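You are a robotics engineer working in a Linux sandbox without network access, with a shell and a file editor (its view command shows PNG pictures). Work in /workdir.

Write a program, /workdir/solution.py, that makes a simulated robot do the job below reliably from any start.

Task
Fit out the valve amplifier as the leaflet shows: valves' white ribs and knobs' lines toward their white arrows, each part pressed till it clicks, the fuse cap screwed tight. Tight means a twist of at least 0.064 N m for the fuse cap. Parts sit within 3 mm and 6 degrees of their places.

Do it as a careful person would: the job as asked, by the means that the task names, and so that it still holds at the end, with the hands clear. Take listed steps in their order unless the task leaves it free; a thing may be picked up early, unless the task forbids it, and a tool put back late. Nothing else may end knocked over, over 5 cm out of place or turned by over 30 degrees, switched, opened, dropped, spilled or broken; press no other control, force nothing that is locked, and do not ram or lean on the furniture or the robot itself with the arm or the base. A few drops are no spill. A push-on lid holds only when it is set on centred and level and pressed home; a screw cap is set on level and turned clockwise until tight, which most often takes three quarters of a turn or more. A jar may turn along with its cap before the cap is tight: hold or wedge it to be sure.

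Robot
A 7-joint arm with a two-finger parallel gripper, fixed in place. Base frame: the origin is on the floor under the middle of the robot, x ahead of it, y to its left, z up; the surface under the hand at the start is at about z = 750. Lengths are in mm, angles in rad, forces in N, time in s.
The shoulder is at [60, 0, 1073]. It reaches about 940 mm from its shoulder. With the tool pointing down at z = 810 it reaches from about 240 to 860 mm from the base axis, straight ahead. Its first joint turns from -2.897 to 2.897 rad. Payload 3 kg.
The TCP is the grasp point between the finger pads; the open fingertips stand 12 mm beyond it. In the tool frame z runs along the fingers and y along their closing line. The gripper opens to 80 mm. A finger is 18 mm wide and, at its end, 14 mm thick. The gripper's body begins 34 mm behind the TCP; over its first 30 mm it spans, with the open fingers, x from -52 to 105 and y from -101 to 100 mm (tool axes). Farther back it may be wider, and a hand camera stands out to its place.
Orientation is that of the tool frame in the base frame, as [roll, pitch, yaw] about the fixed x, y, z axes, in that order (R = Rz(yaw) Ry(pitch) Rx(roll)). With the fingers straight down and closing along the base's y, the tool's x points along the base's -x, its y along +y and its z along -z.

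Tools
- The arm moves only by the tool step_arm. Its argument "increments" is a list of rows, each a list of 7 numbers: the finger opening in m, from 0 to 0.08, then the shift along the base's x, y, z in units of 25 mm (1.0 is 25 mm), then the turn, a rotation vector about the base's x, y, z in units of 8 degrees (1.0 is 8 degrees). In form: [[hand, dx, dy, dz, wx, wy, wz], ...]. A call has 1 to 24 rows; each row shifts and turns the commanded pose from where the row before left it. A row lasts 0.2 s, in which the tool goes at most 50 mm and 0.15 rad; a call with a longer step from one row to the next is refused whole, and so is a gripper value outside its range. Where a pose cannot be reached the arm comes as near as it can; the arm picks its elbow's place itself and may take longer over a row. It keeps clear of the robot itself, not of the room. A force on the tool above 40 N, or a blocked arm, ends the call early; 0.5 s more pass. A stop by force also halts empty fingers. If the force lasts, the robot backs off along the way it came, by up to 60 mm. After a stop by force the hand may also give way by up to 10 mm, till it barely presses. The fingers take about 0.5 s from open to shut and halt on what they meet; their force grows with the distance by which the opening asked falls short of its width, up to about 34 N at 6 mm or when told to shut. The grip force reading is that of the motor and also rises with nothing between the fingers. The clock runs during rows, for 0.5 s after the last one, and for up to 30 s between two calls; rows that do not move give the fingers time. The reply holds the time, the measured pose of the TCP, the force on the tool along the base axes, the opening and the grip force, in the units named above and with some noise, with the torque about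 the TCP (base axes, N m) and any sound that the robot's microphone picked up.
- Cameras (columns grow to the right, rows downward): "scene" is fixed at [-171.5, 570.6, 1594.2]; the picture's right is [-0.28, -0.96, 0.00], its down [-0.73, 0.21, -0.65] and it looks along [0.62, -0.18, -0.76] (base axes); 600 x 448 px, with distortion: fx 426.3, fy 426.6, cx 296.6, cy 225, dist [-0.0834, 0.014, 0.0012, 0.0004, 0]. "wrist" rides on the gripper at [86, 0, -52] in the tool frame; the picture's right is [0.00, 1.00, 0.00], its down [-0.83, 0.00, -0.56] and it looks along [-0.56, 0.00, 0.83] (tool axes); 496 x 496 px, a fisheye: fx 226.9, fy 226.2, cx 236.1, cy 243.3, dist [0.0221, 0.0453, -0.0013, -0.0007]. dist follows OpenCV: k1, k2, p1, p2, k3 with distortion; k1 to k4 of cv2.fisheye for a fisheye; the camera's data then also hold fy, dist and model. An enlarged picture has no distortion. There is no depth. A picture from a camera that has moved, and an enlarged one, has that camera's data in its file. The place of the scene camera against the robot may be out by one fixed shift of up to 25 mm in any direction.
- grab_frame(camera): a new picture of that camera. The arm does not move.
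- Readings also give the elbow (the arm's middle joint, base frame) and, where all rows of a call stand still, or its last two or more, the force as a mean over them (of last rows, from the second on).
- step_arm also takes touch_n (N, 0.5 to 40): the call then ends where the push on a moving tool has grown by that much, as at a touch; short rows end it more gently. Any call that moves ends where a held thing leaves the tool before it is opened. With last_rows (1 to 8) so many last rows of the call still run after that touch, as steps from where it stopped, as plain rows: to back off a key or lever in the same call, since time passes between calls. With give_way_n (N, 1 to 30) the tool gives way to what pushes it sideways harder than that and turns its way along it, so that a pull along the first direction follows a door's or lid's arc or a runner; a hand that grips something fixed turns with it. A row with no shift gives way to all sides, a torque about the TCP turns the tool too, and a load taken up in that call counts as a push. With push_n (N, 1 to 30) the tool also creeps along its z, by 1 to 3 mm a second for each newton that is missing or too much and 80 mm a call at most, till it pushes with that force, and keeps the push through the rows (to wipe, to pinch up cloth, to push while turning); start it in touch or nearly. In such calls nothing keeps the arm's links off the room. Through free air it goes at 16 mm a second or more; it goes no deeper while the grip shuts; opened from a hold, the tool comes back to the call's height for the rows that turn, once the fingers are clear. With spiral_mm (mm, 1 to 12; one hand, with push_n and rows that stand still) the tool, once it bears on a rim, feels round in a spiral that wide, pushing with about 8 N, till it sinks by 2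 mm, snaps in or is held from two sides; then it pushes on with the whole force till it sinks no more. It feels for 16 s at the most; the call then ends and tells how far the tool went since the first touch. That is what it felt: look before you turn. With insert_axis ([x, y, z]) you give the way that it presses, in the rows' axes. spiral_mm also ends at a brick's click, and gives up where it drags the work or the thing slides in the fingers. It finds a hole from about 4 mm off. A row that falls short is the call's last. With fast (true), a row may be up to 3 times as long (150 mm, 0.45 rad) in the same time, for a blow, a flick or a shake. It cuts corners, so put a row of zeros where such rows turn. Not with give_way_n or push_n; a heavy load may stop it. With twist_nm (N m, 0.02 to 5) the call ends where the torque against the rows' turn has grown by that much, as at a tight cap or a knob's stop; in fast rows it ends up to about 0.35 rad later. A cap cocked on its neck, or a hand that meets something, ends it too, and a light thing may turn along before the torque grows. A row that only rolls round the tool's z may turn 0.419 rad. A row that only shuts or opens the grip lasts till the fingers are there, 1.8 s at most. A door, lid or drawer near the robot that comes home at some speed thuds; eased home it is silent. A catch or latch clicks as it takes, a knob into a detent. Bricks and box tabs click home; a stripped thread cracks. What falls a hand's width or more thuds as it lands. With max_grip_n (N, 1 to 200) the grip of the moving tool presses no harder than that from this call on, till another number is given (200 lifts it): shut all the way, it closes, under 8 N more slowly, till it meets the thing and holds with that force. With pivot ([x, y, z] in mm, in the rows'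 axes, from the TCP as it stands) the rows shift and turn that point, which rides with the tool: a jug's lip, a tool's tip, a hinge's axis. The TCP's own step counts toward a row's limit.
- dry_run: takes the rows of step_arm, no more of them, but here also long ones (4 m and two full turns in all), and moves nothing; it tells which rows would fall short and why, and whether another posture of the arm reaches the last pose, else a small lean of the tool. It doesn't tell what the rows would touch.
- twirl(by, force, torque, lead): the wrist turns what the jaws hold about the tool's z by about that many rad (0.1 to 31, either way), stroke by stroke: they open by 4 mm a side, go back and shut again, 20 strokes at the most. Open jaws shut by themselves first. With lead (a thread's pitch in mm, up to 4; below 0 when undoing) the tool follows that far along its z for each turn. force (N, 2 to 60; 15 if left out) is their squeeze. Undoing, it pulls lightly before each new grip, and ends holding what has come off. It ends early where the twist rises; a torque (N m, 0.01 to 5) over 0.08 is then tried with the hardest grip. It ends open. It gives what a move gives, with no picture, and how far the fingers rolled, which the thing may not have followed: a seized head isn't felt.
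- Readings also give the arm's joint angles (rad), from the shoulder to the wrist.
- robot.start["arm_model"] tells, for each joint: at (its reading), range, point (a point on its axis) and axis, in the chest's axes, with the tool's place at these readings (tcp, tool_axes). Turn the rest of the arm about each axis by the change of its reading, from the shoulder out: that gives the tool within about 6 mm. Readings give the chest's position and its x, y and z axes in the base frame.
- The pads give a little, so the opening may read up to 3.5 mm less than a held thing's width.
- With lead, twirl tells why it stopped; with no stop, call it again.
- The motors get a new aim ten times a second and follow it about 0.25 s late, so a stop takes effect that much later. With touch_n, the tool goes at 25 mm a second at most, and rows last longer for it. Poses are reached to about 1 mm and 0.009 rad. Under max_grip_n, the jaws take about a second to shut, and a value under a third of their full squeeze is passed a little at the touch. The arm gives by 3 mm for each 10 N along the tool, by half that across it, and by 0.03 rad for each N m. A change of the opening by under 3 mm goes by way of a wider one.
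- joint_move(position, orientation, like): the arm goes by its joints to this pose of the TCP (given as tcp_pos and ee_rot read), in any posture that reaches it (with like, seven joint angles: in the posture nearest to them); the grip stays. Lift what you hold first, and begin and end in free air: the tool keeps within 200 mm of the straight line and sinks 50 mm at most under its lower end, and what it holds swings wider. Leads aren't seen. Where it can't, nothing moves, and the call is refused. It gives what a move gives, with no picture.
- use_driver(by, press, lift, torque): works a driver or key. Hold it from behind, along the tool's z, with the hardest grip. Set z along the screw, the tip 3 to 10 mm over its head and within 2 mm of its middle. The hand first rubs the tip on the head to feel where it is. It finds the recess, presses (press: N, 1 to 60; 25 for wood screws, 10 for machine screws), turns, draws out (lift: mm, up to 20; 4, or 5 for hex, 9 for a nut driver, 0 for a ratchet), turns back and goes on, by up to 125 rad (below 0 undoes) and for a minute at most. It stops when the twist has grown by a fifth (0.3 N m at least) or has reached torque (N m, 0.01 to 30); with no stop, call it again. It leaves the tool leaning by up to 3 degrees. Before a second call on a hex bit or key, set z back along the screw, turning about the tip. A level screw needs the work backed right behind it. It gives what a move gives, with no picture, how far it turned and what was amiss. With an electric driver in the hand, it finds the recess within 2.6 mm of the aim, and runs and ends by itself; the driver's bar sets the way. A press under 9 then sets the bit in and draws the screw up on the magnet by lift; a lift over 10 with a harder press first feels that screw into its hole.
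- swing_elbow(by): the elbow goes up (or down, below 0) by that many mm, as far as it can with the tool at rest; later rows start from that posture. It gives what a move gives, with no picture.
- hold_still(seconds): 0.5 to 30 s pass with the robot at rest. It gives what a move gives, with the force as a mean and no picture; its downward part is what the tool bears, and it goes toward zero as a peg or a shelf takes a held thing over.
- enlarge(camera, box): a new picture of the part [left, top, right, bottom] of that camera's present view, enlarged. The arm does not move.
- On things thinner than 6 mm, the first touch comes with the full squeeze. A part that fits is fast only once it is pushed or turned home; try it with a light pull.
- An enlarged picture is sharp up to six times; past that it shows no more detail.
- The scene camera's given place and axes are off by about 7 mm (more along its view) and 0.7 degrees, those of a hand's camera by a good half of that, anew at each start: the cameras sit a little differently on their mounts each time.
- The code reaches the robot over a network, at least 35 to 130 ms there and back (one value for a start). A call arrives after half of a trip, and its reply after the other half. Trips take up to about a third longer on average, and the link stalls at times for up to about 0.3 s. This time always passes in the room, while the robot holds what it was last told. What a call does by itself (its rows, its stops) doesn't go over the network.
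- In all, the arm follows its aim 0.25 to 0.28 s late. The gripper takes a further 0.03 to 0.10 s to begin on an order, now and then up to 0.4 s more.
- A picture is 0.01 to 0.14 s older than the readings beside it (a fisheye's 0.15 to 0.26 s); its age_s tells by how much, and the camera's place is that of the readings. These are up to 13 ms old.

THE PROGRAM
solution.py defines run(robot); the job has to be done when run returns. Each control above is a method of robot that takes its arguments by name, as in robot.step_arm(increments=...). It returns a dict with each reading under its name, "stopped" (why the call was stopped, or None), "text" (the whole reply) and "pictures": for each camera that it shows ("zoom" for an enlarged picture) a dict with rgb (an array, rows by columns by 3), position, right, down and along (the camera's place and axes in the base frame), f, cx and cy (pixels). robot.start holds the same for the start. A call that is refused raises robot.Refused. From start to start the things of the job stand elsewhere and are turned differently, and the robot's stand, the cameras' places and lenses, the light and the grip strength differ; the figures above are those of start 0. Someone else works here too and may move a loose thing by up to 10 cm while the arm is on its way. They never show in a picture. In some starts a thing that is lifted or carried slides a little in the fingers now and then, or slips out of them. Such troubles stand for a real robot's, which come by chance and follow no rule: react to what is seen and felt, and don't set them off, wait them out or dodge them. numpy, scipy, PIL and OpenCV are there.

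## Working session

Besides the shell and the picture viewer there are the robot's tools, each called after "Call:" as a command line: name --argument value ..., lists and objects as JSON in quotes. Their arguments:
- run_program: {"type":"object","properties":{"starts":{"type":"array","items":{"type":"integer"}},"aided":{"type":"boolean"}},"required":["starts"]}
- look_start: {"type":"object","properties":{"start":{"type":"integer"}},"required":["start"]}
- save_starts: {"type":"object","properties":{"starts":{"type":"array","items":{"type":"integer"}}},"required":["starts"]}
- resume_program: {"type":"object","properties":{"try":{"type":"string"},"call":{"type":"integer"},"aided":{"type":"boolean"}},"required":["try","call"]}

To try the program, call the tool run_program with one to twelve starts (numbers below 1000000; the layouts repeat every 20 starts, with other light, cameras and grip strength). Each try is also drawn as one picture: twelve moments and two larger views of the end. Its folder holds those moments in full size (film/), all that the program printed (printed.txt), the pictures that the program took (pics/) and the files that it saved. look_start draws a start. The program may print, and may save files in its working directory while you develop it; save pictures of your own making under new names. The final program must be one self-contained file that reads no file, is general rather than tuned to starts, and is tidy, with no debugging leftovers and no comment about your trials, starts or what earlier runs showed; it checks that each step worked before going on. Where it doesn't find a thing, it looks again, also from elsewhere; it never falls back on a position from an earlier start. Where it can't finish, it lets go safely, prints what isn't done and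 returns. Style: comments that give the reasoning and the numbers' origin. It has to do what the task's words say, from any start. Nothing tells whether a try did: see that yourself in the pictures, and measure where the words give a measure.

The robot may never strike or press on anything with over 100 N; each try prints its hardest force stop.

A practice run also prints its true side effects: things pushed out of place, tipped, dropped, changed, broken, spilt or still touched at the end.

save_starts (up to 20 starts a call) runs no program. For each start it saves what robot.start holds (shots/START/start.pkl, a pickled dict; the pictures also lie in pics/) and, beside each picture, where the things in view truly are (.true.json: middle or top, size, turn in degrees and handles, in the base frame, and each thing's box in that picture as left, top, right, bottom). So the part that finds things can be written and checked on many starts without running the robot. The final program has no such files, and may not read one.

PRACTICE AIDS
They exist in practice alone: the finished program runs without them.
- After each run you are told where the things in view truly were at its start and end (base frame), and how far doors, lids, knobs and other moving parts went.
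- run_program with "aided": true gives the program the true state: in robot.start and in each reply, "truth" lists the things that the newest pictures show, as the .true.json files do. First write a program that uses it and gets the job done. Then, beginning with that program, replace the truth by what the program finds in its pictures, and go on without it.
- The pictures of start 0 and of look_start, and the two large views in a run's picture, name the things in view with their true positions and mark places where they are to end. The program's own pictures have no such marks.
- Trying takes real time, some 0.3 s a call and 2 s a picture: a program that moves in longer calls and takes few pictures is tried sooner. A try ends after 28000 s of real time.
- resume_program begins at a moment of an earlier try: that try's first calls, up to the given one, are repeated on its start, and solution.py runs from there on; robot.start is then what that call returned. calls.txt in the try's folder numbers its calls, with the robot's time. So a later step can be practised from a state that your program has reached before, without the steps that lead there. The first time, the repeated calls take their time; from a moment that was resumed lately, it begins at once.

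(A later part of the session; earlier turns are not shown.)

```bash
cd /workdir && cat src/a_head.py src/f_kinds.py src/g_plan.py
```

```text
"""Fits out the valve amplifier in the leaflet's order.

Lengths are in mm, angles in degrees and forces in N unless a name says otherwise.
"""
from collections import Counter
from dataclasses import dataclass, field, replace
from itertools import islice, product

import cv2
import numpy as np
from scipy import ndimage
from scipy.optimize import least_squares
from scipy.spatial.transform import Rotation
from scipy.stats import theilslopes

UP = np.array([0.0, 0.0, 1.0])


class Trouble(Exception):
    """A step did not work; the message says what was seen or felt."""


# ---------------------------------------------------------------- geometry

def unit(vector):
    return vector / np.maximum(np.linalg.norm(vector, axis=-1, keepdims=True), 1e-9)


def wrap(angle):
    return (angle + 180.0) % 360.0 - 180.0


def toward(angle):
    """Level unit vector(s) at that angle from the x axis."""
    a = np.radians(angle)
    return np.stack([np.cos(a), np.sin(a), np.zeros_like(a)], -1)


def bearing(vector):
    return np.degrees(np.arctan2(vector[1], vector[0]))


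def spin(angle):
    """Rotation matrix about the upright."""
    return np.column_stack([toward(angle), toward(angle + 90.0), UP])


def grid(xs, ys, z=0.0):
    """Points of a level grid, rows along y and columns along x."""
    x, y = np.meshgrid(xs, ys)
    return np.stack([x, y, np.full(x.shape, float(z))], -1)


@dataclass
class Frame:
    """The place of a thing that stands on the table: origin and turn about the upright."""
    origin: np.ndarray
    yaw: float

    def world(self, local):
        return np.asarray(local, float) @ spin(self.yaw).T + self.origin

    def local(self, points):
        return (np.asarray(points, float) - self.origin) @ spin(self.yaw)


# A tool pose is [x, y, z, heading, tilt, roll]. With tilt and roll zero the fingers point
# down and the hand camera looks along the heading. Tilt leans the hand about its closing
# line, top toward the camera's side; roll leans it the other way.
FINGERS_DOWN = np.diag([-1.0, 1.0, -1.0])
# The last joint leaves headings from about 119 degrees right of the arm's own direction to
# 200 left of it; some 15 are kept spare because the arm picks its elbow's place itself.
HEADING_RANGE = (-105.0, 185.0)


def pose_at(point, heading, tilt=0.0, roll=0.0):
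    """A pose whose heading is counted on the turn that the last joint really makes."""
    middle = bearing(point) + np.mean(HEADING_RANGE)
    return np.array([*point, middle + wrap(heading - middle), tilt, roll], float)


def axes(pose):
    """The tool's axes as columns."""
    angles = np.asarray(pose)[..., 3:] * [1, -1, 1]
    return Rotation.from_euler("ZYX", angles, degrees=True).as_matrix() @ FINGERS_DOWN


def pose_from(point, tool_axes):
    heading, pitch, roll = Rotation.from_matrix(tool_axes @ FINGERS_DOWN).as_euler("ZYX", degrees=True)
    return pose_at(point, heading, -pitch, roll)


def shifted(pose, by):
    return pose + np.r_[by, 0.0, 0.0, 0.0]


def between(start, end, step, turn):
    """Poses after start up to end, at most step mm and turn degrees apart."""
    change = end - start
    count = max(np.linalg.norm(change[:3]) / step,
                (abs(change[3]) + np.hypot(change[4], change[5])) / turn)
    shares = np.linspace(0, 1, int(np.ceil(count - 1e-9)) + 1)[1:]
    return [start + share * change for share in shares]


# From the arm model: the wrist's middle lies 207 behind the TCP and 88 toward the shoulder,
# and at most this far from the shoulder.
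SHOULDER, LONGEST = np.array([60.0, 0.0, 1073.0]), 719.0


def stretch(pose):
    along = axes(pose)[:, 2]
    flange = pose[:3] - 207 * along - SHOULDER
    return np.linalg.norm(flange - 88 * unit(flange - (flange @ along) * along))


def in_reach(pose):
    """14 mm are kept spare so that the elbow does not lock straight."""
    return 250 < stretch(pose) < LONGEST - 14 and HEADING_RANGE[0] <= pose[3] - bearing(pose) <= HEADING_RANGE[1]


# ---------------------------------------------------------------- the parts

@dataclass(frozen=True, eq=False)
class Kind:
    """A kind of part. All are round; heights count from the foot (a valve's spigot tip).

    Shapes and colours were measured in close pictures, seats by touch.
    """
    name: str
    outline: tuple      # (height, radius) from the foot up: the room that it takes
    rims: tuple         # the same for the circles that show as edges
    patch: tuple        # the same for the two ends of a band of even colour
    colour: tuple       # that colour, see tint
    grips: tuple        # heights for the TCP, the firmest first; the pads reach 12 lower
    width: float        # what the opening reads when it is held
    stands: float       # its foot over the table, on the board or in the tray
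    sits: float         # its foot over the table once it is home
    entry: float        # how far above home it first meets its seat
    mark: float = None  # where its rib or line has to point, in the chassis frame
    sinks: float = -1.0  # up to this height its seat hides it
    squeeze: float = 25.0
    sure: float = 0.26  # the least rating that counts as seen, see match

    @property
    def levels(self):
        """Where its foot may be: a thin foot needs its hole, a wide one can stand on the table too."""
        return (self.stands, 0.0) if self.outline[0][1] > 5 else (self.stands,)

    @property
    def height(self):
        return self.outline[-1][0]

    @property
    def radius(self):
        return max(radius for _, radius in self.outline)


def valve(name, glass, getter, colour, grips, sure=0.26):
    """Valves share a base; they differ in its colour, the glass and the silver getter on top."""
    # Their arrows are in front of the sockets.
    return Kind(name, ((0, 4), (13.9, 4), (14, 15), (32, 15), (32.1, 13), *glass), ((15.2, 14.8), (32, 14.5), *getter),
                ((17, 14.8), (30, 14.8)), colour, grips, width=26.0, stands=6.0, sits=55.7, entry=14.0, mark=-90.0,
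                sure=sure)


FUSE = Kind("fuse", ((0, 3.2), (32, 3.2)), ((0.3, 3.1), (5, 3.0), (25.8, 3.1), (31.4, 3.1)),
            ((15, 3), (23, 3)), (-0.3, 0.02, -0.03),
            (35.5,), width=5.9, stands=6.0, sits=54.0, entry=23.0, sinks=24.0, squeeze=15.0)
JEWEL = Kind("lamp jewel", ((0, 10.4), (10, 10.4), (10.9, 8.8), (16.5, 7.8), (20, 3.5)),
             ((-0.3, 10.4), (10.9, 8.8), (16.5, 7.8), (20, 3.5)), ((15, 8), (19, 4.5)), (-1.55, 1.37, -0.1),
             (14.5, 16.5), width=18.7, stands=6.0, sits=58.4, entry=14.0)
CAP = Kind("fuse cap", ((0, 11.5), (20.8, 11.5), (22, 4)), ((-0.4, 11.4), (20.8, 11.35)),
           ((3, 11.4), (19, 11.4)), (-1.55, 0.14, -0.18),
           (18.0, 21.0), width=22.2, stands=6.0, sits=72.7, entry=13.5, sure=0.42)
KNOB = Kind("pointer knob", ((0, 13), (3, 13), (3.5, 10.6), (19.3, 9.8)), ((1.5, 13), (3.5, 10.6), (19.15, 9.1)),
            ((19.2, 3), (19.2, 7.5)), (0.0, 0.01, -0.05),
            (18.0, 21.0, 24.0), width=19.6, stands=6.0, sits=57.7, entry=12.0, mark=90.0)   # arrows behind
CAPACITOR = Kind("capacitor", ((0, 17), (56.7, 17)), ((0.8, 16.9), (55.15, 17.1), (56.65, 13.55)),
                 ((44, 17), (56.6, 15)), (-0.3, 0.25, -1.45),
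                 (46.0, 52.0, 56.0), width=33.5, stands=20.0, sits=54.4, entry=11.0, sinks=12.0)
SHIELD = Kind("valve shield", ((0, 19.8), (77.7, 19.8)), ((-0.5, 19.8), (75.45, 19.8), (77.55, 17.75), (77.6, 8)),
              ((77.6, 10), (77.6, 16)), (-0.65, 0.07, 0.06),
              (66.0, 73.0, 77.0), width=39.5, stands=20.0, sits=54.3, entry=71.0)
PREAMP = valve("preamp valve", ((61, 13), (69, 6)), ((60.5, 12.8), (66.2, 11.7)),
               (-1.48, 0.14, -0.19), (56.0, 62.0, 65.0))
OUTPUT = valve("output valve", ((82, 13.5), (90, 6)), ((81.2, 13.3), (87, 12.2)),
               (-1.12, 0.36, -0.42), (76.0, 83.0))
RECTIFIER = valve("rectifier valve", ((69, 19), (83, 13.5), (94, 13.5), (102, 6)), ((93.6, 13.4), (98.6, 11.9)),
                  (-1.35, 0.76, -0.24), (95.5,), sure=0.17)   # its bulge blurs edges, but no other base is red
VALVES = (PREAMP, OUTPUT, RECTIFIER)
TALL = 40.0    # valves, shields and capacitors are higher than this, the other parts lower
FUSE_STAND = ((0, 8.9), (11.6, 8.9))    # the black block that the fuse is stuck in

# The leaflet's steps 2 to 8 (step 1 is the bare chassis): what goes where.
STEPS = [(FUSE, HOLDER), (JEWEL, PILOT), (CAP, HOLDER),
         *[(KNOB, shaft) for shaft in SHAFTS],
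         *[(CAPACITOR, cup) for cup in CUPS],
         *[(PREAMP, socket) for socket in SOCKETS[3:]],
         *[(SHIELD, socket) for socket in SOCKETS[3:]],
         (RECTIFIER, SOCKETS[0]), *[(OUTPUT, socket) for socket in SOCKETS[1:3]]]


@dataclass(eq=False)
class Part:
    """A part and its place, in the base frame or, while it is held, in tool axes."""
    kind: Kind
    foot: np.ndarray
    turn: np.ndarray = field(default_factory=lambda: np.eye(3))   # columns: mark, sideways, axis
    sunk: float = -1.0    # up to this height it is hidden in a stand or a seat

    @property
    def middle(self):
        return self.at(self.kind.height / 2 * UP)

    @property
    def top(self):
        return self.at(self.kind.height * UP)

    @property
    def upright(self):
        return self.turn[2, 2] > 0.9

    def overlaps(self, other):
        return np.linalg.norm((self.foot - other.foot)[:2]) < self.kind.radius + other.kind.radius - 3

    def at(self, local):
        return np.asarray(local, float) @ self.turn.T + self.foot

    def moved(self, shift=np.zeros(3), rotation=np.zeros(3)):
        """Shifted, and turned about its middle by a rotation vector."""
        turn = Rotation.from_rotvec(rotation, degrees=True).as_matrix()
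        return Part(self.kind, self.middle + shift + turn @ (self.foot - self.middle), turn @ self.turn, self.sunk)

    def box(self, margin):
        reach = self.kind.radius + margin
        return self.at(corners([(-reach, -reach, 0), (reach, reach, self.kind.height)]))

    def in_tool(self, pose):
        return Part(self.kind, (self.foot - pose[:3]) @ axes(pose), axes(pose).T @ self.turn)

    def in_room(self, pose):
        return Part(self.kind, axes(pose) @ self.foot + pose[:3], axes(pose) @ self.turn)

    def pose_to_put(self, foot, turn):
        """The tool pose that brings this held part to that place."""
        tool = turn @ self.turn.T
        return pose_from(foot - tool @ self.foot, tool)


# ---------------------------------------------------------------- keeping clear

def round_points(outline):
    """Points about 5 mm apart on the side and the top of an upright round thing."""
    heights, radii = np.transpose(outline)
    rings = [(z, np.interp(z, heights, radii)) for z in np.arange(heights[0], heights[-1], 8.0)]
    rings += [*outline, *[(heights[-1], r) for r in np.arange(1.0, radii[-1], 6.0)]]
    return np.vstack([r * toward(np.linspace(0, 360, int(1.3 * r) + 3, endpoint=False)) + z * UP for z, r in rings])


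def block_points(low, high, bottom, top):
    """Points on the top and the sides of a level box."""
    xs, ys = (np.linspace(a, b, int((b - a) / 7) + 2) for a, b in zip(low, high))
    lid = grid(xs, ys)
    rim = np.vstack([lid[0], lid[-1], lid[:, 0], lid[:, -1]])
    return np.vstack([lid.reshape(-1, 3) + top * UP, *[rim + z * UP for z in np.arange(top - 12, bottom, -12)]])


def chassis_points():
    posts = [(HOLDER, ((DECK, 11.5), (67, 11.5), (67.1, 7), (77, 7))),
             (PILOT, ((DECK, 10.6), (57, 10.6), (57.1, 5), (72, 5))),
             *[(shaft, ((DECK, 7), (58, 7), (58.1, 3.2), (70, 3.2))) for shaft in SHAFTS],
             *[(socket, ((DECK, 17), (SOCKET_TOP, 16))) for socket in SOCKETS],
             *[(cup, ((DECK, 21), (65, 21))) for cup in CUPS]]
    return np.vstack([block_points((-160, -85), (160, 85), 0, DECK),
                      *[block_points(low, high, DECK, 111.0) for low, high in TRANSFORMERS],
                      *[round_points(outline) + [*place[:2], 0] for place, outline in posts]])


def leaflet_points():
    across, up = np.linspace(-SHEET_HALF_WIDTH, SHEET_HALF_WIDTH, 43), np.linspace(SHEET_LOW, SHEET_HIGH, 39)
    # Its prop runs from the top edge down to the table some 45 mm farther back.
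    prop = on_sheet(across, SHEET_HIGH)[:, None] + np.linspace(0, 1, 20)[:, None] * [0, 45, -265]
    return np.vstack([on_sheet(*np.meshgrid(across, up)), prop[[0, -1]].reshape(-1, 3)])


def clearance(poses, points, opening, held=None):
    """The least gap (up to 30) between the points and the hand, with its part, at these poses.

    The fingers are placed more exactly than the far ends of the hand, so their gap counts double.
    """
    low, high = np.moveaxis(hand_boxes(opening), 1, 0)
    weight = np.where(np.arange(len(low)) < 4, 1.0, 2.0)
    least = 30.0
    for pose, tool in zip(poses, axes(np.array(poses))):
        local = (points - pose[:3]) @ tool
        local = local[(np.abs(local[:, :2]) < 140).all(1) & (local[:, 2] < 140)]
        close = local[local[:, 2] < 30, None]
        gaps = np.linalg.norm(np.maximum(np.maximum(low - close, close - high), 0), axis=-1) * weight
        least = gaps.min(initial=least)
        if held:
            x, y, z = ((local - held.foot) @ held.turn).T
            gaps = np.hypot(np.maximum(np.hypot(x, y) - held.kind.radius, 0), z - np.clip(z, 0, held.kind.height))
            least = gaps.min(initial=least)
    return float(least)


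ROOMY, TIGHT = 9.0, 3.0   # gaps: ample, and the least that the errors of sight and arm allow
SPARE = 11.0              # the open fingers stand this much wider than the part


def rating(pose, points, opening):
    """The cost of working straight down onto this pose: 0 where it is roomy, inf where it can't be."""
    if not (in_reach(pose) and in_reach(shifted(pose, 110 * UP))):
        return np.inf
    gap = clearance([shifted(pose, rise * UP) for rise in (0, 15, 40)], points, opening)
    return np.inf if gap < TIGHT else 6.0 * max(ROOMY - gap, 0)


def best_placing(held, foot, yaw, points, heading):
    """Cost and pose for putting the held part upright at foot: turned to yaw or, with yaw None,
    so that the hand heads as nearly along heading as there is room."""
    points = points[np.linalg.norm((points - foot)[:, :2], axis=1) > 9]   # not the seat itself
    if yaw is None:
        plain = heading - held.pose_to_put(foot, np.eye(3))[3]
        options = [(0.05 * abs(turn), plain + turn) for turn in sorted(range(-100, 101, 10), key=abs)]
    else:
        options = [(0.0, yaw)]
    best = (np.inf, None)
    for cost, angle in options:
        if cost < best[0]:
            pose = held.pose_to_put(foot, spin(angle))
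            best = min(best, (cost + rating(pose, points, held.kind.width + SPARE), pose), key=lambda b: b[0])
    return best


def best_grasp(part, points, heading, onward, balked):
    """Cost and pose of the best grasp from above of an upright part.

    heading is the preferred one, and balked lists those at which the hand has met something;
    onward(held) is the cost of putting the part down so held.
    A tilt leaves the pads upright and gains reach. A roll tips the part, so it comes last.
    """
    options = [(0.08 * abs(turn) + 0.3 * abs(tilt) + 4.0 * rank + (25 + 2.0 * abs(roll) if roll else 0),
                turn, tilt, roll, height)
               for turn in range(-120, 121, 6) for tilt in (0, 8, 16, 24, -8) for roll in (0, -5, 5, -10, 10, -15, 15)
               for rank, height in enumerate(part.kind.grips)]
    best = (np.inf, None)
    for cost, turn, tilt, roll, height in sorted(options):
        if cost >= best[0]:
            break
        pose = pose_at(part.at(height * UP), heading + turn, tilt, roll)
        cost += rating(pose, points, part.kind.width + SPARE)
        cost += 40 * sum(abs(wrap(pose[3] - other)) < 15 for other in balked)    # more than a tight fit costs
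        if cost < best[0]:
            cost += onward(part.in_tool(pose_at(pose[:3], heading + turn, tilt)))
            best = min(best, (cost, pose), key=lambda b: b[0])
    return best


def route(start, goal, floor, points, opening, held, front):
    """Corners of a way that goes up, across and down, at floor or as much higher as leaves 14 mm of room.

    Where the leaflet is in the way, or the arm too short, it bends toward front.
    """
    def level(pose, height):
        return np.r_[pose[:2], height, pose[3:]]

    lowest = max(start[2], goal[2], floor)
    options = [(rise + bend, rise, bend) for rise in np.arange(0, 1140 - lowest, 10) for bend in (0, 60, 120)]
    for reach, (_, rise, bend) in product((True, False), sorted(options) or [(0, 0, 0)]):
        first, last = level(start, lowest + rise), level(goal, lowest + rise)
        way = [first, shifted(first, bend * front), shifted(last, bend * front), last] if bend else [first, last]
        poses = [first] + [pose for a, b in zip(way, way[1:]) for pose in between(a, b, 15.0, 8.0)]
        if reach and max(map(stretch, poses)) > LONGEST - 5:
            continue
        if all(clearance(poses[k::4], points, opening, held) >= 14 for k in range(min(4, len(poses)))):
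            return way + [goal]
    raise Trouble("there is no clear way for the hand")
```

```bash
cd /workdir && ls runs | tail -20; for s in 437 433 451 436 450; do echo "== $s"; ls runs/040_start$s | head; cat runs/040_start$s/printed.txt | head -40; done; cat src/zz_lose.py src/z_dev.py
```

```text
039_start424
039_start425
039_start426
039_start427
039_start428
039_start429
039_start430
039_start431
040_start432
040_start433
040_start434
040_start435
040_start436
040_start437
040_start438
040_start439
040_start440
040_start449
040_start450
040_start451
== 437
calls.pkl
calls.txt
film
film.png
pics
printed.txt
solution.py
start.pkl
x.txt
capacitor, attempt 1: the capacitor has left the fingers
DROP preamp valve
preamp valve, attempt 1: the preamp valve has left the fingers
preamp valve, attempt 2: the mark of the preamp valve does not show
preamp valve, attempt 3: a move was out of reach
preamp valve, attempt 4: no preamp valve is to be seen
gave up
== 433
calls.pkl
calls.txt
film
film.png
pics
printed.txt
solution.py
start.pkl
x.txt
DROP preamp valve
preamp valve, attempt 1: the preamp valve has left the fingers
preamp valve, attempt 1: no preamp valve is to be seen
preamp valve, attempt 2: the mark of the preamp valve does not show
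preamp valve, attempt 3: no preamp valve is to be seen
preamp valve, attempt 4: no preamp valve is to be seen
gave up
== 451
calls.pkl
calls.txt
film
film.png
pics
printed.txt
solution.py
start.pkl
x.txt
DROP preamp valve
preamp valve, attempt 1: the preamp valve has left the fingers
preamp valve, attempt 2: the valves' tray is not to be seen
preamp valve, attempt 3: the valves' tray is not to be seen
preamp valve, attempt 4: the valves' tray is not to be seen
gave up
== 436
calls.pkl
calls.txt
film
film.png
pics
printed.txt
solution.py
start.pkl
x.txt
DROP preamp valve
preamp valve, attempt 1: the preamp valve has left the fingers
preamp valve, attempt 1: a move was stopped in row 4: the held thing left the tool; the commanded pose is now the measured one
preamp valve, attempt 2: the preamp valve has left the fingers
DROP rectifier valve
rectifier valve, attempt 1: the rectifier valve has left the fingers
rectifier valve, attempt 2: no rectifier valve is to be seen
rectifier valve, attempt 3: no rectifier valve is to be seen
rectifier valve, attempt 4: no rectifier valve is to be seen
gave up
== 450
calls.pkl
calls.txt
film
film.png
pics
printed.txt
solution.py
start.pkl
x.txt
DROP preamp valve
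preamp valve, attempt 1: the preamp valve has left the fingers
preamp valve, attempt 2: the preamp valve does not click
DROP rectifier valve
rectifier valve, attempt 1: the rectifier valve has left the fingers
rectifier valve, attempt 2: no rectifier valve is to be seen
rectifier valve, attempt 3: no rectifier valve is to be seen
rectifier valve, attempt 4: no rectifier valve is to be seen
gave up
import traceback
STEPS = STEPS[7:]
_Job, _run = Job, run
def nearest(spy, part):
    T = [t for t in spy.truth if t['name'] == part.kind.name]
    t = min(T, key=lambda t: np.linalg.norm(t['centre'] - part.middle), default=None)
    if t is None: return ''
    return f"err {part.middle - t['centre']} tilt {t['tilt']} yaw {t['yaw']}"
class Job(_Job):
    drops = None
    def tag(self, what, part=None, **more):
        self.arm.robot.tag = dict(what=what, mount=self.arm.mount, chassis=(self.chassis.origin, self.chassis.yaw), leaflet=(self.leaflet.origin, self.leaflet.yaw), white=self.white, part=part and (part.kind.name, part.foot.copy(), part.turn.copy()), loose=[(p.kind.name, p.foot.copy()) for p in self.loose], fitted=len(self.fitted), **more)
    def state(self, label):
        self.tag('state'); self.arm.picture('scene')
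        log(label, [(t['name'][:3], self.chassis.local(t['centre']).round().tolist(), t['tilt']) for t in self.arm.robot.truth if t['name'] in [k.name for k, _ in STEPS] and t['tilt'] > 8])
    def insert(self, place):
        arm, kind, k = self.arm, self.held.kind, len(self.fitted)
        if self.drops is None:
            self.rng = rng = np.random.default_rng(int(abs(self.chassis.origin[0]) * 1e6) % 2 ** 31)
            self.drops = DROPS(rng)
        if k in self.drops:
            self.drops.remove(k)
            goal = shifted(self.home(place), (kind.entry + 16) * UP)
            way = route(arm.aim, goal, 750 + TALLEST + 12 + self.held.foot[2], self.obstacles(), arm.opening, self.held, -toward(self.heading))
            poses = [p for a, b in zip([arm.aim] + way, way) for p in between(a, b, 45, 8.4)]
            at = int(self.rng.integers(1, min(7, max(2, len(poses) - 3)))); rows = []
            for i, pose in enumerate(poses[:min(at + 3, len(poses) - 2)]):
                turn = Rotation.from_matrix(axes(pose) @ axes(arm.aim).T).as_rotvec(degrees=True)
                rows.append([0.0 if i < at else (kind.width + 11) / 1000, *((pose - arm.aim)[:3] / 25).tolist(), *(turn / 8).tolist()]); arm.aim = pose.copy()
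            arm.reading = arm.robot.step_arm(increments=rows[:24]); arm.aim = arm.pose; arm.grip(0)
            log('DROP', kind.name, at, len(poses), poses[at]); print('DROP', kind.name)
            self.check_hold()
        return super().insert(place)
    def see_tray(self):
        self.tag('tray'); t = super().see_tray(); log('TRAY', self.chassis.local(t.origin), wrap(t.yaw - self.chassis.yaw)); self.tray_seen = t; return t
    def look_down(self, spot, distance, half):
        self.tag('search' if half > 100 else 'near', spot=spot, half=half); return super().look_down(spot, distance, half)
    def measure_lying(self, guess):
        p = super().measure_lying(guess); log('LYING', self.chassis.local(guess.middle), p and (self.chassis.local(p.middle), p.turn[:, 2], nearest(self.arm.robot, p))); return p
    def take_across(self, m):
        log('ACROSS', m.grasp, m.valve.in_tool(m.grasp).foot, round(m.opening)); self.tag('across', m.valve); super().take_across(m)
    def set_down(self, pose):
        goal = self.held.in_room(pose); self.tag('set', goal); log('SET', pose, self.chassis.local(goal.foot), goal.upright)
        self.arm.picture(); log('   held', nearest(self.arm.robot, self.held.in_room(self.arm.pose)))
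        super().set_down(pose); self.arm.picture(); log('   down', nearest(self.arm.robot, goal))
    def make_room(self, valve):
        log('ROOM'); super().make_room(valve)
    def work(self):
        try: super().work()
        except Exception: log('!!STOP', traceback.format_exc()); raise
    def attempt(self, kind, place, number):
        log('STEP', kind.name, place[:2], number); self.tag('work')
        if number > 3: raise SystemExit
        try: super().attempt(kind, place, number)
        except Trouble as e:
            log('!!TROUBLE', e); self.state('!!lying'); raise
def DROPS(rng): return {int(k) for k in ([rng.integers(2, 4)] if rng.random() < .5 else []) + ([6] if rng.random() < .6 else []) + [rng.integers(7, 9)]}
def run(robot):
    spy = Spy(robot)
    try: _run(spy)
    except SystemExit: print('gave up')
    except Exception: log('!!CRASH', traceback.format_exc()); print(traceback.format_exc()[-600:])
    finally: spy.save()


# ================================================================ DEV ONLY
import pickle, time, sys
np.set_printoptions(precision=2, suppress=True, linewidth=220)
LOG = open('x.txt', 'w')
def log(*a): print(*a, file=LOG, flush=True)
class Spy:
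    SKIP = ('t','tcp_pos','ee_rot','contact_force','mean force','wrist_torque','opening','gripper_force','joint angles','elbow','chest position','chest axes',"joints allow a turn about the tool's z of")
    def __init__(s, robot):
        s.robot = robot; s.start = robot.start; s.Refused = robot.Refused; s.calls = []; s.truth = robot.start.get('truth', []); s.t0 = time.time(); s.tag = {}
        pickle.dump(robot.start, open('start.pkl', 'wb'))
    def __getattr__(s, name):
        def call(**kw):
            f = sys._getframe(1); chain = []
            while f and len(chain) < 6:
                if f.f_code.co_name not in ('follow', 'run', '<module>', '<listcomp>'): chain.append(f.f_code.co_name)
                if f.f_code.co_name == 'run': break
                f = f.f_back
            r = getattr(s.robot, name)(**kw)
            if 'truth' in r and r['pictures']: s.truth = r['truth']
            keep = {k: v for k, v in r.items() if k != 'pictures'}
            keep['pictures'] = {c: {k: v for k, v in p.items() if k != 'rgb'} for c, p in r.get('pictures', {}).items()}
            s.calls.append((name, kw, keep, chain, dict(s.tag)))
            extra = [l[:90] for l in r['text'].split('\n') if l.split(':')[0] not in s.SKIP] if name in ('step_arm', 'hold_still') else ''
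            if 'tcp_pos' in r:
                log(len(s.calls), f"{r['t']:.1f}", '<'.join(chain[:3]), len(kw.get('increments', [])) or name[:4], np.round(measured_pose(r), 1), 'F', np.round(r.get('mean force', r['contact_force']), 1), 'o', r['opening'], extra or '')
            return r
        return call
    def save(s):
        pickle.dump(s.calls, open('calls.pkl', 'wb')); log('real', time.time() - s.t0)
```

```bash
cd /workdir && for s in 437 433; do echo "== $s"; grep -n "SET\|held\|down\|dab_for\|let_go\|ACROSS\|LYING\|TROUBLE\|lying\|TRAY\|ROOM" runs/040_start$s/x.txt | sed -n '1,200p' | awk '/DROP/{f=1} {print}' | grep -v "let_go<attempt" | cut -c1-220 | tail -60; done
```

```text
== 437
30:41 65.8 move<go<travel 14 [652.2 294.8 916.5  20.9  -0.3   0.2] F [-1.6  4.5 -1.2] o 0.1 ['stopped in row 9: the held thing left the tool; the commanded pose is now the measured one']
31:!!TROUBLE the capacitor has left the fingers
32:!!lying []
58:75 108.5 move<go<let_go 4 [624.1 458.2 886.2   1.6   0.4  -0.8] F [-0.2 -0.  -0.2] o 44.4 
80:103 148.0 move<go<let_go 4 [667.1 405.6 884.1  21.4   0.7  -1. ] F [-0.2 -0.   0.2] o 44.6 
99:126 178.8 move<go<let_go 4 [645.3 345.2 898.   34.9   0.7  -0.6] F [-0.1  0.2  0.1] o 37.0 
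111:!!TROUBLE the preamp valve has left the fingers
112:!!lying [('pre', [334.0, -87.0, 34.0], 93)]
151:TRAY [314.34 -53.51   0.  ] 6.0
158:LYING [331.68 -80.62  28.  ] (array([333.98, -84.51,  36.47]), array([-0.37, -0.93, -0.09]), 'err [1.66 1.23 2.47] tilt 93 yaw -16.0')
159:ACROSS [751.8   63.63 792.89 -98.64 -53.88  17.06] [32.96  0.   53.28] 35
168:SET [724.13  71.68 817.05  41.9   40.09  -0.15] [ 321.03 -117.15    6.  ] True
169:   held err [0.47 1.24 1.77] tilt 92 yaw -19.0
172:215 320.5 settle<travel<set_down 1 [725.   73.3 840.7  41.7  40.2   0.2] F [-0.1  0.2 -0.4] o 25.8 
173:216 321.5 move<trim<set_down 2 [723.9  71.2 838.4  41.7  40.2   0.2] F [0.8 0.8 0.6] o 25.8 
174:217 322.5 move<go<dab_for_hole 2 [723.8  71.2 834.9  41.7  40.2   0.2] F [-0.2  1.6 -0.9] o 25.8 
175:218 324.0 move<dab_for_hole<set_down 5 [724.7  70.7 825.3  41.7  40.2   0.2] F [ 0.2 -1.2  1.4] o 25.8 ['stopped in row 5: the force on the tool changed by as much as was asked; the commanded pos']
176:219 325.1 move<set_down<set_down 4 [724.8  70.5 825.2  41.7  40.2   0.1] F [-0.9 -0.6  2.1] o 25.8 ['stopped in row 3: the force on the tool changed by as much as was asked; the commanded pos']
177:220 326.5 grip<let_go<set_down 2 [725.3  70.6 825.3  41.7  40.2   0.1] F [-0.2 -0.3  0.1] o 36.6 
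178:221 327.9 move<go<let_go 4 [724.2  70.9 857.2  41.7  40.2   0.1] F [ 0.  -0.5  0.2] o 36.6 
179:   down err [16.62 39.33 10.5 ] tilt 132 yaw -127.0
194:!!TROUBLE the mark of the preamp valve does not show
195:!!lying [('pre', [340.0, -156.0, 30.0], 132)]
241:TRAY [314.34 -53.51   0.  ] 6.0
251:LYING [ 336.39 -158.56   28.  ] (array([ 338.19, -156.47,   29.39]), array([-0.59, -0.55, -0.59]), 'err [-1.49  0.43 -0.61] tilt 132 yaw -127.0')
252:ACROSS [702.13  29.81 780.64 175.36 -49.9  -25.43] [40.17  0.   20.08] 63
262:SET [ 755.02   48.9   795.21 -100.27  -14.81   -0.11] [330.93 -82.85  34.  ] False
263:   held err [-2.69 -0.32  1.27] tilt 129 yaw -115.0
265:!!TROUBLE a move was out of reach
266:!!lying [('pre', [348.0, -176.0, 163.0], 127)]
269:SET [700.58  29.12 782.12 175.13 -49.62 -25.65] [ 360.43 -136.19   49.68] False
270:   held err [-1.52  0.43  0.95] tilt 127 yaw -131.0
272:338 535.2 settle<travel<set_down 1 [700.9  28.3 803.3 175.2 -50.1 -25.5] F [ 0.1  0.1 -0.6] o 25.4 
273:339 536.2 move<trim<set_down 2 [700.9  28.3 803.3 175.2 -50.1 -25.5] F [ 0.8  0.  -1.3] o 25.4 
274:340 537.2 move<trim<set_down 2 [700.3  29.4 804.3 175.2 -50.1 -25.5] F [ 0.   0.2 -0.6] o 25.4 
275:341 539.2 move<set_down<set_down 7 [701.1  29.8 782.1 175.2 -50.1 -25.5] F [ 0.  -0.2  1.1] o 25.4 
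276:342 540.4 grip<let_go<set_down 2 [701.1  29.7 782.1 175.2 -50.1 -25.5] F [-0.  -0.3  0.1] o 37.5 
277:343 541.6 move<go<let_go 3 [701.7  28.9 798.7 175.2 -50.1 -25.5] F [-0.5 -0.6  0.6] o 37.4 
278:   down err [-5.41  6.6   3.39] tilt 122 yaw -103.0
319:TRAY [314.34 -53.51   0.  ] 6.0
326:LYING [  56.66 -284.22   18.  ] None
329:LYING [  79.94 -297.5    18.  ] None
338:LYING [ 66.02 309.16  18.  ] None
339:LYING [ 93.08 316.19  18.  ] None
344:LYING [-110.96 -285.31   18.  ] None
347:LYING [-82.19 -76.77  18.  ] None
358:LYING [-252.15  -58.23   72.  ] None
363:LYING [-265.84  -74.77   20.  ] None
372:LYING [-344.18  -39.52   20.  ] None
373:!!TROUBLE no preamp valve is to be seen
374:!!lying [('pre', [4053.0, 7326.0, -60744.0], 72)]
== 433
308:383 578.8 move<go<dab_for_hole 3 [727.6 104.4 830.8  44.8  44.8  -0.9] F [-0.3 -0.4 -0.7] o 26.0 
309:384 580.4 move<dab_for_hole<set_down 5 [727.6 104.7 821.1  44.8  44.8  -0.9] F [-0.5  0.6  1. ] o 26.0 ['stopped in row 5: the force on the tool changed by as much as was asked; the commanded pos']
310:385 581.5 move<go<dab_for_hole 3 [721.7  97.5 830.2  44.8  44.8  -0.9] F [ 1.3 -0.2  0.4] o 26.0 
311:386 583.1 move<dab_for_hole<set_down 5 [722.2  97.6 821.1  44.8  44.8  -0.9] F [-0.6  0.3  0.7] o 26.0 ['stopped in row 5: the force on the tool changed by as much as was asked; the commanded pos']
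312:387 584.3 move<go<dab_for_hole 3 [719.6  98.7 830.3  44.8  44.8  -0.9] F [ 0.1 -0.9  0.2] o 26.0 
313:388 585.8 move<dab_for_hole<set_down 5 [720.5  99.  821.3  44.8  44.9  -0.9] F [0.1 0.4 1.8] o 26.0 ['stopped in row 5: the force on the tool changed by as much as was asked; the commanded pos']
314:389 587.0 move<go<dab_for_hole 3 [729.1 103.5 830.2  44.8  44.8  -0.9] F [-0.1  0.4 -0.5] o 26.0 
315:390 588.6 move<dab_for_hole<set_down 5 [728.7 103.7 820.9  44.8  44.8  -0.9] F [ 0.7  0.7 -0.4] o 26.0 ['stopped in row 5: the force on the tool changed by as much as was asked; the commanded pos']
316:391 589.8 move<go<dab_for_hole 3 [726.9 105.6 829.8  44.8  44.8  -0.9] F [ 0.2  0.3 -1. ] o 26.0 
317:392 591.4 move<dab_for_hole<set_down 5 [726.4 106.  821.   44.8  44.8  -0.9] F [-0.7 -0.2 -0.4] o 26.0 ['stopped in row 5: the force on the tool changed by as much as was asked; the commanded pos']
318:393 592.7 move<go<dab_for_hole 4 [719.3  97.5 830.2  44.7  44.8  -0.9] F [-0.1  0.4 -0.2] o 26.0 
319:394 594.4 move<dab_for_hole<set_down 5 [720.1  98.1 821.1  44.8  44.9  -0.9] F [0.4 0.2 0.8] o 26.0 ['stopped in row 5: the force on the tool changed by as much as was asked; the commanded pos']
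320:395 595.6 move<go<dab_for_hole 3 [727.2 100.2 829.7  44.8  44.8  -0.9] F [-0.6  0.2 -0.3] o 26.0 
321:396 597.2 move<dab_for_hole<set_down 5 [726.8 101.1 821.   44.8  44.8  -0.9] F [0.  0.1 0.2] o 26.0 ['stopped in row 5: the force on the tool changed by as much as was asked; the commanded pos']
322:397 598.4 move<go<dab_for_hole 3 [722.  105.5 830.5  44.8  44.8  -0.9] F [-0.5  0.1 -0.4] o 26.0 
323:398 600.0 move<dab_for_hole<set_down 5 [722.1 105.7 820.8  44.8  44.9  -0.9] F [-1.   0.4  1. ] o 26.0 ['stopped in row 5: the force on the tool changed by as much as was asked; the commanded pos']
324:399 601.2 move<go<dab_for_hole 3 [728.5 107.7 830.2  44.8  44.8  -0.9] F [ 0.4 -0.1 -0.3] o 26.0 
325:400 602.9 move<dab_for_hole<set_down 5 [728.4 107.6 821.   44.8  44.8  -0.9] F [ 0.  -0.3  0.6] o 26.0 ['stopped in row 5: the force on the tool changed by as much as was asked; the commanded pos']
326:401 604.0 move<go<dab_for_hole 3 [725.  100.2 830.   44.8  44.8  -0.9] F [ 1.2 -0.2 -0.6] o 26.0 
327:402 605.7 move<dab_for_hole<set_down 5 [726.  100.4 820.9  44.8  44.8  -0.9] F [-0.5  0.1 -0.9] o 26.0 ['stopped in row 5: the force on the tool changed by as much as was asked; the commanded pos']
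328:403 606.9 move<go<dab_for_hole 3 [721.3 104.2 829.5  44.8  44.8  -0.9] F [-0.6 -0.1  0. ] o 26.0 
329:404 608.4 move<dab_for_hole<set_down 5 [721.  104.8 820.8  44.8  44.9  -0.9] F [ 0.2 -0.1  0.8] o 26.0 ['stopped in row 5: the force on the tool changed by as much as was asked; the commanded pos']
330:405 609.6 move<go<dab_for_hole 3 [727.4 101.8 830.3  44.8  44.8  -0.9] F [-0.2 -0.7 -0.5] o 26.0 
331:406 611.2 move<dab_for_hole<set_down 5 [727.7 101.8 821.   44.8  44.8  -0.9] F [ 0.4 -0.1  0.4] o 26.0 ['stopped in row 5: the force on the tool changed by as much as was asked; the commanded pos']
332:407 612.4 move<go<dab_for_hole 3 [723.  106.1 829.9  44.8  44.8  -0.9] F [-0.5  0.  -0.4] o 26.0 
333:408 614.1 move<dab_for_hole<set_down 5 [722.7 105.3 820.6  45.   45.1  -1.2] F [-0.7 -0.8  0.4] o 26.0 ['stopped in row 5: the force on the tool changed by as much as was asked; the commanded pos']
334:409 615.2 move<set_down<set_down 4 [722.6 105.4 820.5  45.   45.1  -1.2] F [-0.4  0.   0.6] o 26.0 ['stopped in row 2: the force on the tool changed by as much as was asked; the commanded pos']
335:410 616.2 grip<let_go<set_down 2 [722.5 105.4 820.5  45.   45.1  -1.2] F [ 0.3 -0.1  0.1] o 36.8 
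336:411 617.6 move<go<let_go 4 [724.  106.3 857.2  45.   45.1  -1.2] F [0.  0.1 0.4] o 36.8 
337:   down err [21.75 35.29 10.5 ] tilt 131 yaw 130.0
349:!!TROUBLE the mark of the preamp valve does not show
350:!!lying [('pre', [325.0, -111.0, 30.0], 131)]
405:TRAY [303.29  -8.21   0.  ] 10.5
416:LYING [ 320.93 -118.92   28.  ] None
421:LYING [  42.45 -276.43   18.  ] None
424:LYING [  74.64 -287.68   18.  ] None
436:LYING [153.13  10.22  72.  ] None
450:LYING [ 322.08 -112.14   18.  ] None
457:LYING [-122.48 -276.     18.  ] None
460:LYING [-81.73 -75.81  18.  ] None
472:LYING [-169.88   15.82   72.  ] None
481:LYING [-169.03  -16.18   72.  ] None
486:LYING [-240.84 -246.05   20.  ] None
491:LYING [-265.27  -18.21   20.  ] None
492:!!TROUBLE no preamp valve is to be seen
493:!!lying [('pre', [325.0, -111.0, 30.0], 131)]
535:TRAY [303.29  -8.21   0.  ] 10.5
546:LYING [ 321.21 -117.96   28.  ] None
551:LYING [  36.38 -279.29   18.  ] None
554:LYING [  70.46 -290.18   18.  ] None
565:LYING [152.67   6.12  72.  ] None
579:LYING [ 322.08 -112.14   18.  ] None
587:LYING [-120.72 -282.07   18.  ] None
590:LYING [-96.75 -75.26  18.  ] None
601:LYING [-172.47   43.89   72.  ] None
611:LYING [-169.65   13.01   72.  ] None
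617:LYING [-240.08 -252.08   20.  ] None
620:LYING [-265.27  -18.21   20.  ] None
621:!!TROUBLE no preamp valve is to be seen
622:!!lying [('pre', [325.0, -111.0, 30.0], 131)]
```

```bash
cd /workdir && for s in 433 436 438 439 449 450; do echo "== $s"; grep -n "^SET.*True\|dab_for_hole<set_down [0-9] .*\|set_down<set_down\|   down\|   held" runs/040_start$s/x.txt | grep -v "move<go<dab" | cut -c1-120 | awk '{n++; if (n<16) print}' ; done
```

```text
== 433
269:SET [723.23  99.45 812.15  44.59  44.83  -0.54] [314.95 -71.14   6.  ] True
270:   held err [-7.41  3.13  4.95] tilt 40 yaw 59.0
277:352 536.7 move<dab_for_hole<set_down 5 [722.9  99.5 821.6  44.7  44.9  -0.8] F [0.  0.4 0.2] o 26.0 ['stopped in row
279:354 539.4 move<dab_for_hole<set_down 5 [721.8  98.5 821.8  44.7  44.9  -0.8] F [ 0.8  0.3 -0.2] o 26.0 ['stopped in 
281:356 542.1 move<dab_for_hole<set_down 5 [724.  100.8 821.6  44.7  44.9  -0.8] F [-1.1 -0.7  0.2] o 26.0 ['stopped in 
283:358 544.9 move<dab_for_hole<set_down 5 [721.1  99.1 821.8  44.8  44.9  -0.9] F [-0.1 -0.2  0.4] o 26.0 ['stopped in 
285:360 547.5 move<dab_for_hole<set_down 5 [724.7 100.2 821.7  44.7  44.8  -0.9] F [-0.2  0.1  1.2] o 26.0 ['stopped in 
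287:362 550.2 move<dab_for_hole<set_down 5 [722.8 102.7 821.7  44.7  44.9  -0.9] F [-0.7  1.2  1.2] o 26.0 ['stopped in 
289:364 552.8 move<dab_for_hole<set_down 5 [726.2 103.8 821.7  44.8  44.8  -0.9] F [-0.8  0.4  0.7] o 26.0 ['stopped in 
291:366 555.6 move<dab_for_hole<set_down 5 [723.3  99.7 821.6  44.8  44.9  -0.9] F [-1.   0.7  1.6] o 26.0 ['stopped in 
293:368 558.4 move<dab_for_hole<set_down 5 [721.8 101.8 821.6  44.8  44.9  -0.9] F [ 0.1 -0.6  0.4] o 26.0 ['stopped in 
295:370 561.1 move<dab_for_hole<set_down 5 [726.1 102.4 821.6  44.8  44.9  -0.9] F [-0.5 -0.5  0.2] o 26.0 ['stopped in 
297:372 563.9 move<dab_for_hole<set_down 5 [723.8 104.2 821.7  44.8  44.9  -0.9] F [-0.6  0.   0.2] o 26.0 ['stopped in 
299:374 566.6 move<dab_for_hole<set_down 5 [722.9  99.1 821.7  44.8  44.9  -0.9] F [-0.4 -0.5  2. ] o 26.0 ['stopped in 
301:376 569.4 move<dab_for_hole<set_down 5 [720.9 100.8 821.5  44.8  44.8  -0.9] F [-0.1  0.3 -0.6] o 26.0 ['stopped in 
== 436
230:   held err [-0.11 -0.22 -4.07] tilt 93 yaw 51.0
236:300 474.0 move<set_down<set_down 7 [ 722.3   41.5  792.9 -100.3   -0.     0.5] F [ 0.6 -0.5  0.6] o 26.3 ['stopped i
239:   down err [ 5.85 -1.47 -2.  ] tilt 93 yaw 174.0
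254:SET [694.08  73.   813.49  48.9   45.26  -0.08] [ 298.54 -139.89    6.  ] True
255:   held err [-0.76 -0.78 -0.41] tilt 93 yaw 174.0
261:324 518.1 move<dab_for_hole<set_down 5 [692.2  73.  818.4  49.2  45.5  -0.5] F [ 1.5 -0.9  0.2] o 25.7 
262:325 519.3 move<set_down<set_down 3 [692.5  73.7 814.5  49.2  45.5  -0.4] F [ 0.5 -0.1  0.3] o 25.7 ['stopped in row 
265:   down err [ 1.82 -1.51  0.5 ] tilt 0 yaw -53.0
== 438
448:   held err [-1.05  0.15 -1.28] tilt 116 yaw -72.0
452:582 886.2 move<set_down<set_down 7 [759.1  95.8 792.2 140.1  29.8  -0.2] F [ 0.4 -0.2  0.2] o 29.0 
455:   down err [-0.81 -1.72 -1.  ] tilt 91 yaw 49.0
470:SET [683.82  70.93 831.52  41.17  45.03  -0.35] [ 302.7  -143.74    6.  ] True
471:   held err [-1.25 -0.14 -0.38] tilt 91 yaw 49.0
477:606 928.4 move<dab_for_hole<set_down 5 [683.7  70.3 835.5  41.5  44.9  -0.5] F [0.6 0.4 0. ] o 27.4 
478:607 929.6 move<set_down<set_down 3 [684.   70.3 833.1  41.5  44.9  -0.6] F [ 0.2 -1.2  0.6] o 27.4 ['stopped in row 
481:   down err [0.81 1.97 0.  ] tilt 0 yaw -15.0
== 439
170:   held err [ 2.59 -6.52  0.81] tilt 93 yaw 30.0
174:224 343.9 move<set_down<set_down 7 [ 762.3   56.9  793.6 -100.   -15.4   -0. ] F [ 0.9 -1.   2. ] o 25.4 
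177:   down err [-2.54 -5.72  0.  ] tilt 93 yaw 3.0
192:SET [730.42  87.51 820.2   44.06  44.95  -0.26] [319.87 -59.42   6.  ] True
193:   held err [-0.28  0.15 -1.51] tilt 92 yaw 1.0
199:248 388.4 move<dab_for_hole<set_down 5 [730.6  88.3 824.7  43.6  44.8   0.1] F [ 0.8 -0.2 -0.4] o 25.3 
200:249 389.7 move<set_down<set_down 3 [730.8  88.  822.3  43.7  44.7   0.1] F [ 0.2  0.  -0.4] o 25.5 ['stopped in row 
203:   down err [0.11 0.65 0.5 ] tilt 0 yaw 55.0
== 449
240:   held err [-0.2  -0.   -0.06] tilt 91 yaw -52.0
244:307 456.5 move<set_down<set_down 7 [777.7 105.  789.  -19.8  -0.2  -0.1] F [-0.4 -0.3  0.6] o 29.2 ['stopped in row 
247:   down err [-0.74 -0.7  -1.  ] tilt 91 yaw -112.0
260:SET [706.08  61.53 830.66  39.29  44.96  -0.29] [329.03 -62.91   6.  ] True
261:   held err [-0.34  0.53  1.84] tilt 90 yaw -111.0
268:330 497.3 move<dab_for_hole<set_down 5 [705.   61.6 841.3  39.8  44.9  -0.7] F [0.  0.2 0.7] o 27.4 ['stopped in row
270:332 500.1 move<dab_for_hole<set_down 5 [704.3  60.5 836.   39.8  45.   -0.7] F [ 0.   0.  -0.7] o 27.4 
271:333 501.5 move<set_down<set_down 3 [704.4  60.5 832.   39.8  45.   -0.7] F [0.5 0.2 0.2] o 27.4 ['stopped in row 3: 
274:   down err [-0.87 -1.09  0.  ] tilt 0 yaw -150.0
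== 450
161:   held err [-10.79   9.41   6.29] tilt 93 yaw -148.0
166:206 327.6 move<set_down<set_down 7 [738.7  27.4 795.  -99.9   0.5   0.6] F [0.  0.3 0.2] o 24.8 ['stopped in row 7: 
169:   down err [ -4.65 -11.79   0.  ] tilt 93 yaw -5.0
184:SET [706.62  55.55 811.19  45.08  45.22   0.21] [ 335.21 -163.39    6.  ] True
185:   held err [-0.35 -0.1  -0.37] tilt 93 yaw -5.0
193:232 374.0 move<dab_for_hole<set_down 5 [705.2  54.8 821.2  45.   45.5   0.5] F [-0.3  1.1  0.7] o 25.9 ['stopped in 
195:234 376.7 move<dab_for_hole<set_down 5 [703.5  54.6 821.3  45.1  45.5   0.5] F [-0.6 -0.3 -0.2] o 25.9 ['stopped in 
197:236 379.4 move<dab_for_hole<set_down 5 [705.6  56.9 821.4  45.1  45.5   0.6] F [-0.7  0.1  1.3] o 25.9 ['stopped in 
199:238 382.1 move<dab_for_hole<set_down 5 [702.5  54.6 821.5  45.   45.5   0.5] F [-0.8 -0.3  0.6] o 25.9 ['stopped in 
201:240 384.7 move<dab_for_hole<set_down 5 [705.5  55.5 821.3  45.1  45.5   0.6] F [-1.4  0.9  0.8] o 25.9 ['stopped in 
203:242 387.4 move<dab_for_hole<set_down 5 [703.4  57.2 821.5  45.   45.5   0.5] F [ 0.1 -0.1 -0.1] o 25.9 ['stopped in 
205:244 390.1 move<dab_for_hole<set_down 5 [706.4  58.6 821.1  45.   45.5   0.6] F [ 0.1 -0.5  0.9] o 25.9 ['stopped in 
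207:246 392.8 move<dab_for_hole<set_down 5 [704.6  54.7 821.2  45.1  45.5   0.5] F [-1.4 -0.2  1.4] o 25.9 ['stopped in 
209:248 395.6 move<dab_for_hole<set_down 5 [702.4  55.1 821.5  45.1  45.5   0.5] F [-1.  -0.7  1.4] o 25.9 ['stopped in 
211:250 398.3 move<dab_for_hole<set_down 5 [706.7  54.8 821.2  45.   45.5   0.6] F [-0.1  0.3  0.8] o 25.9 ['stopped in 
```

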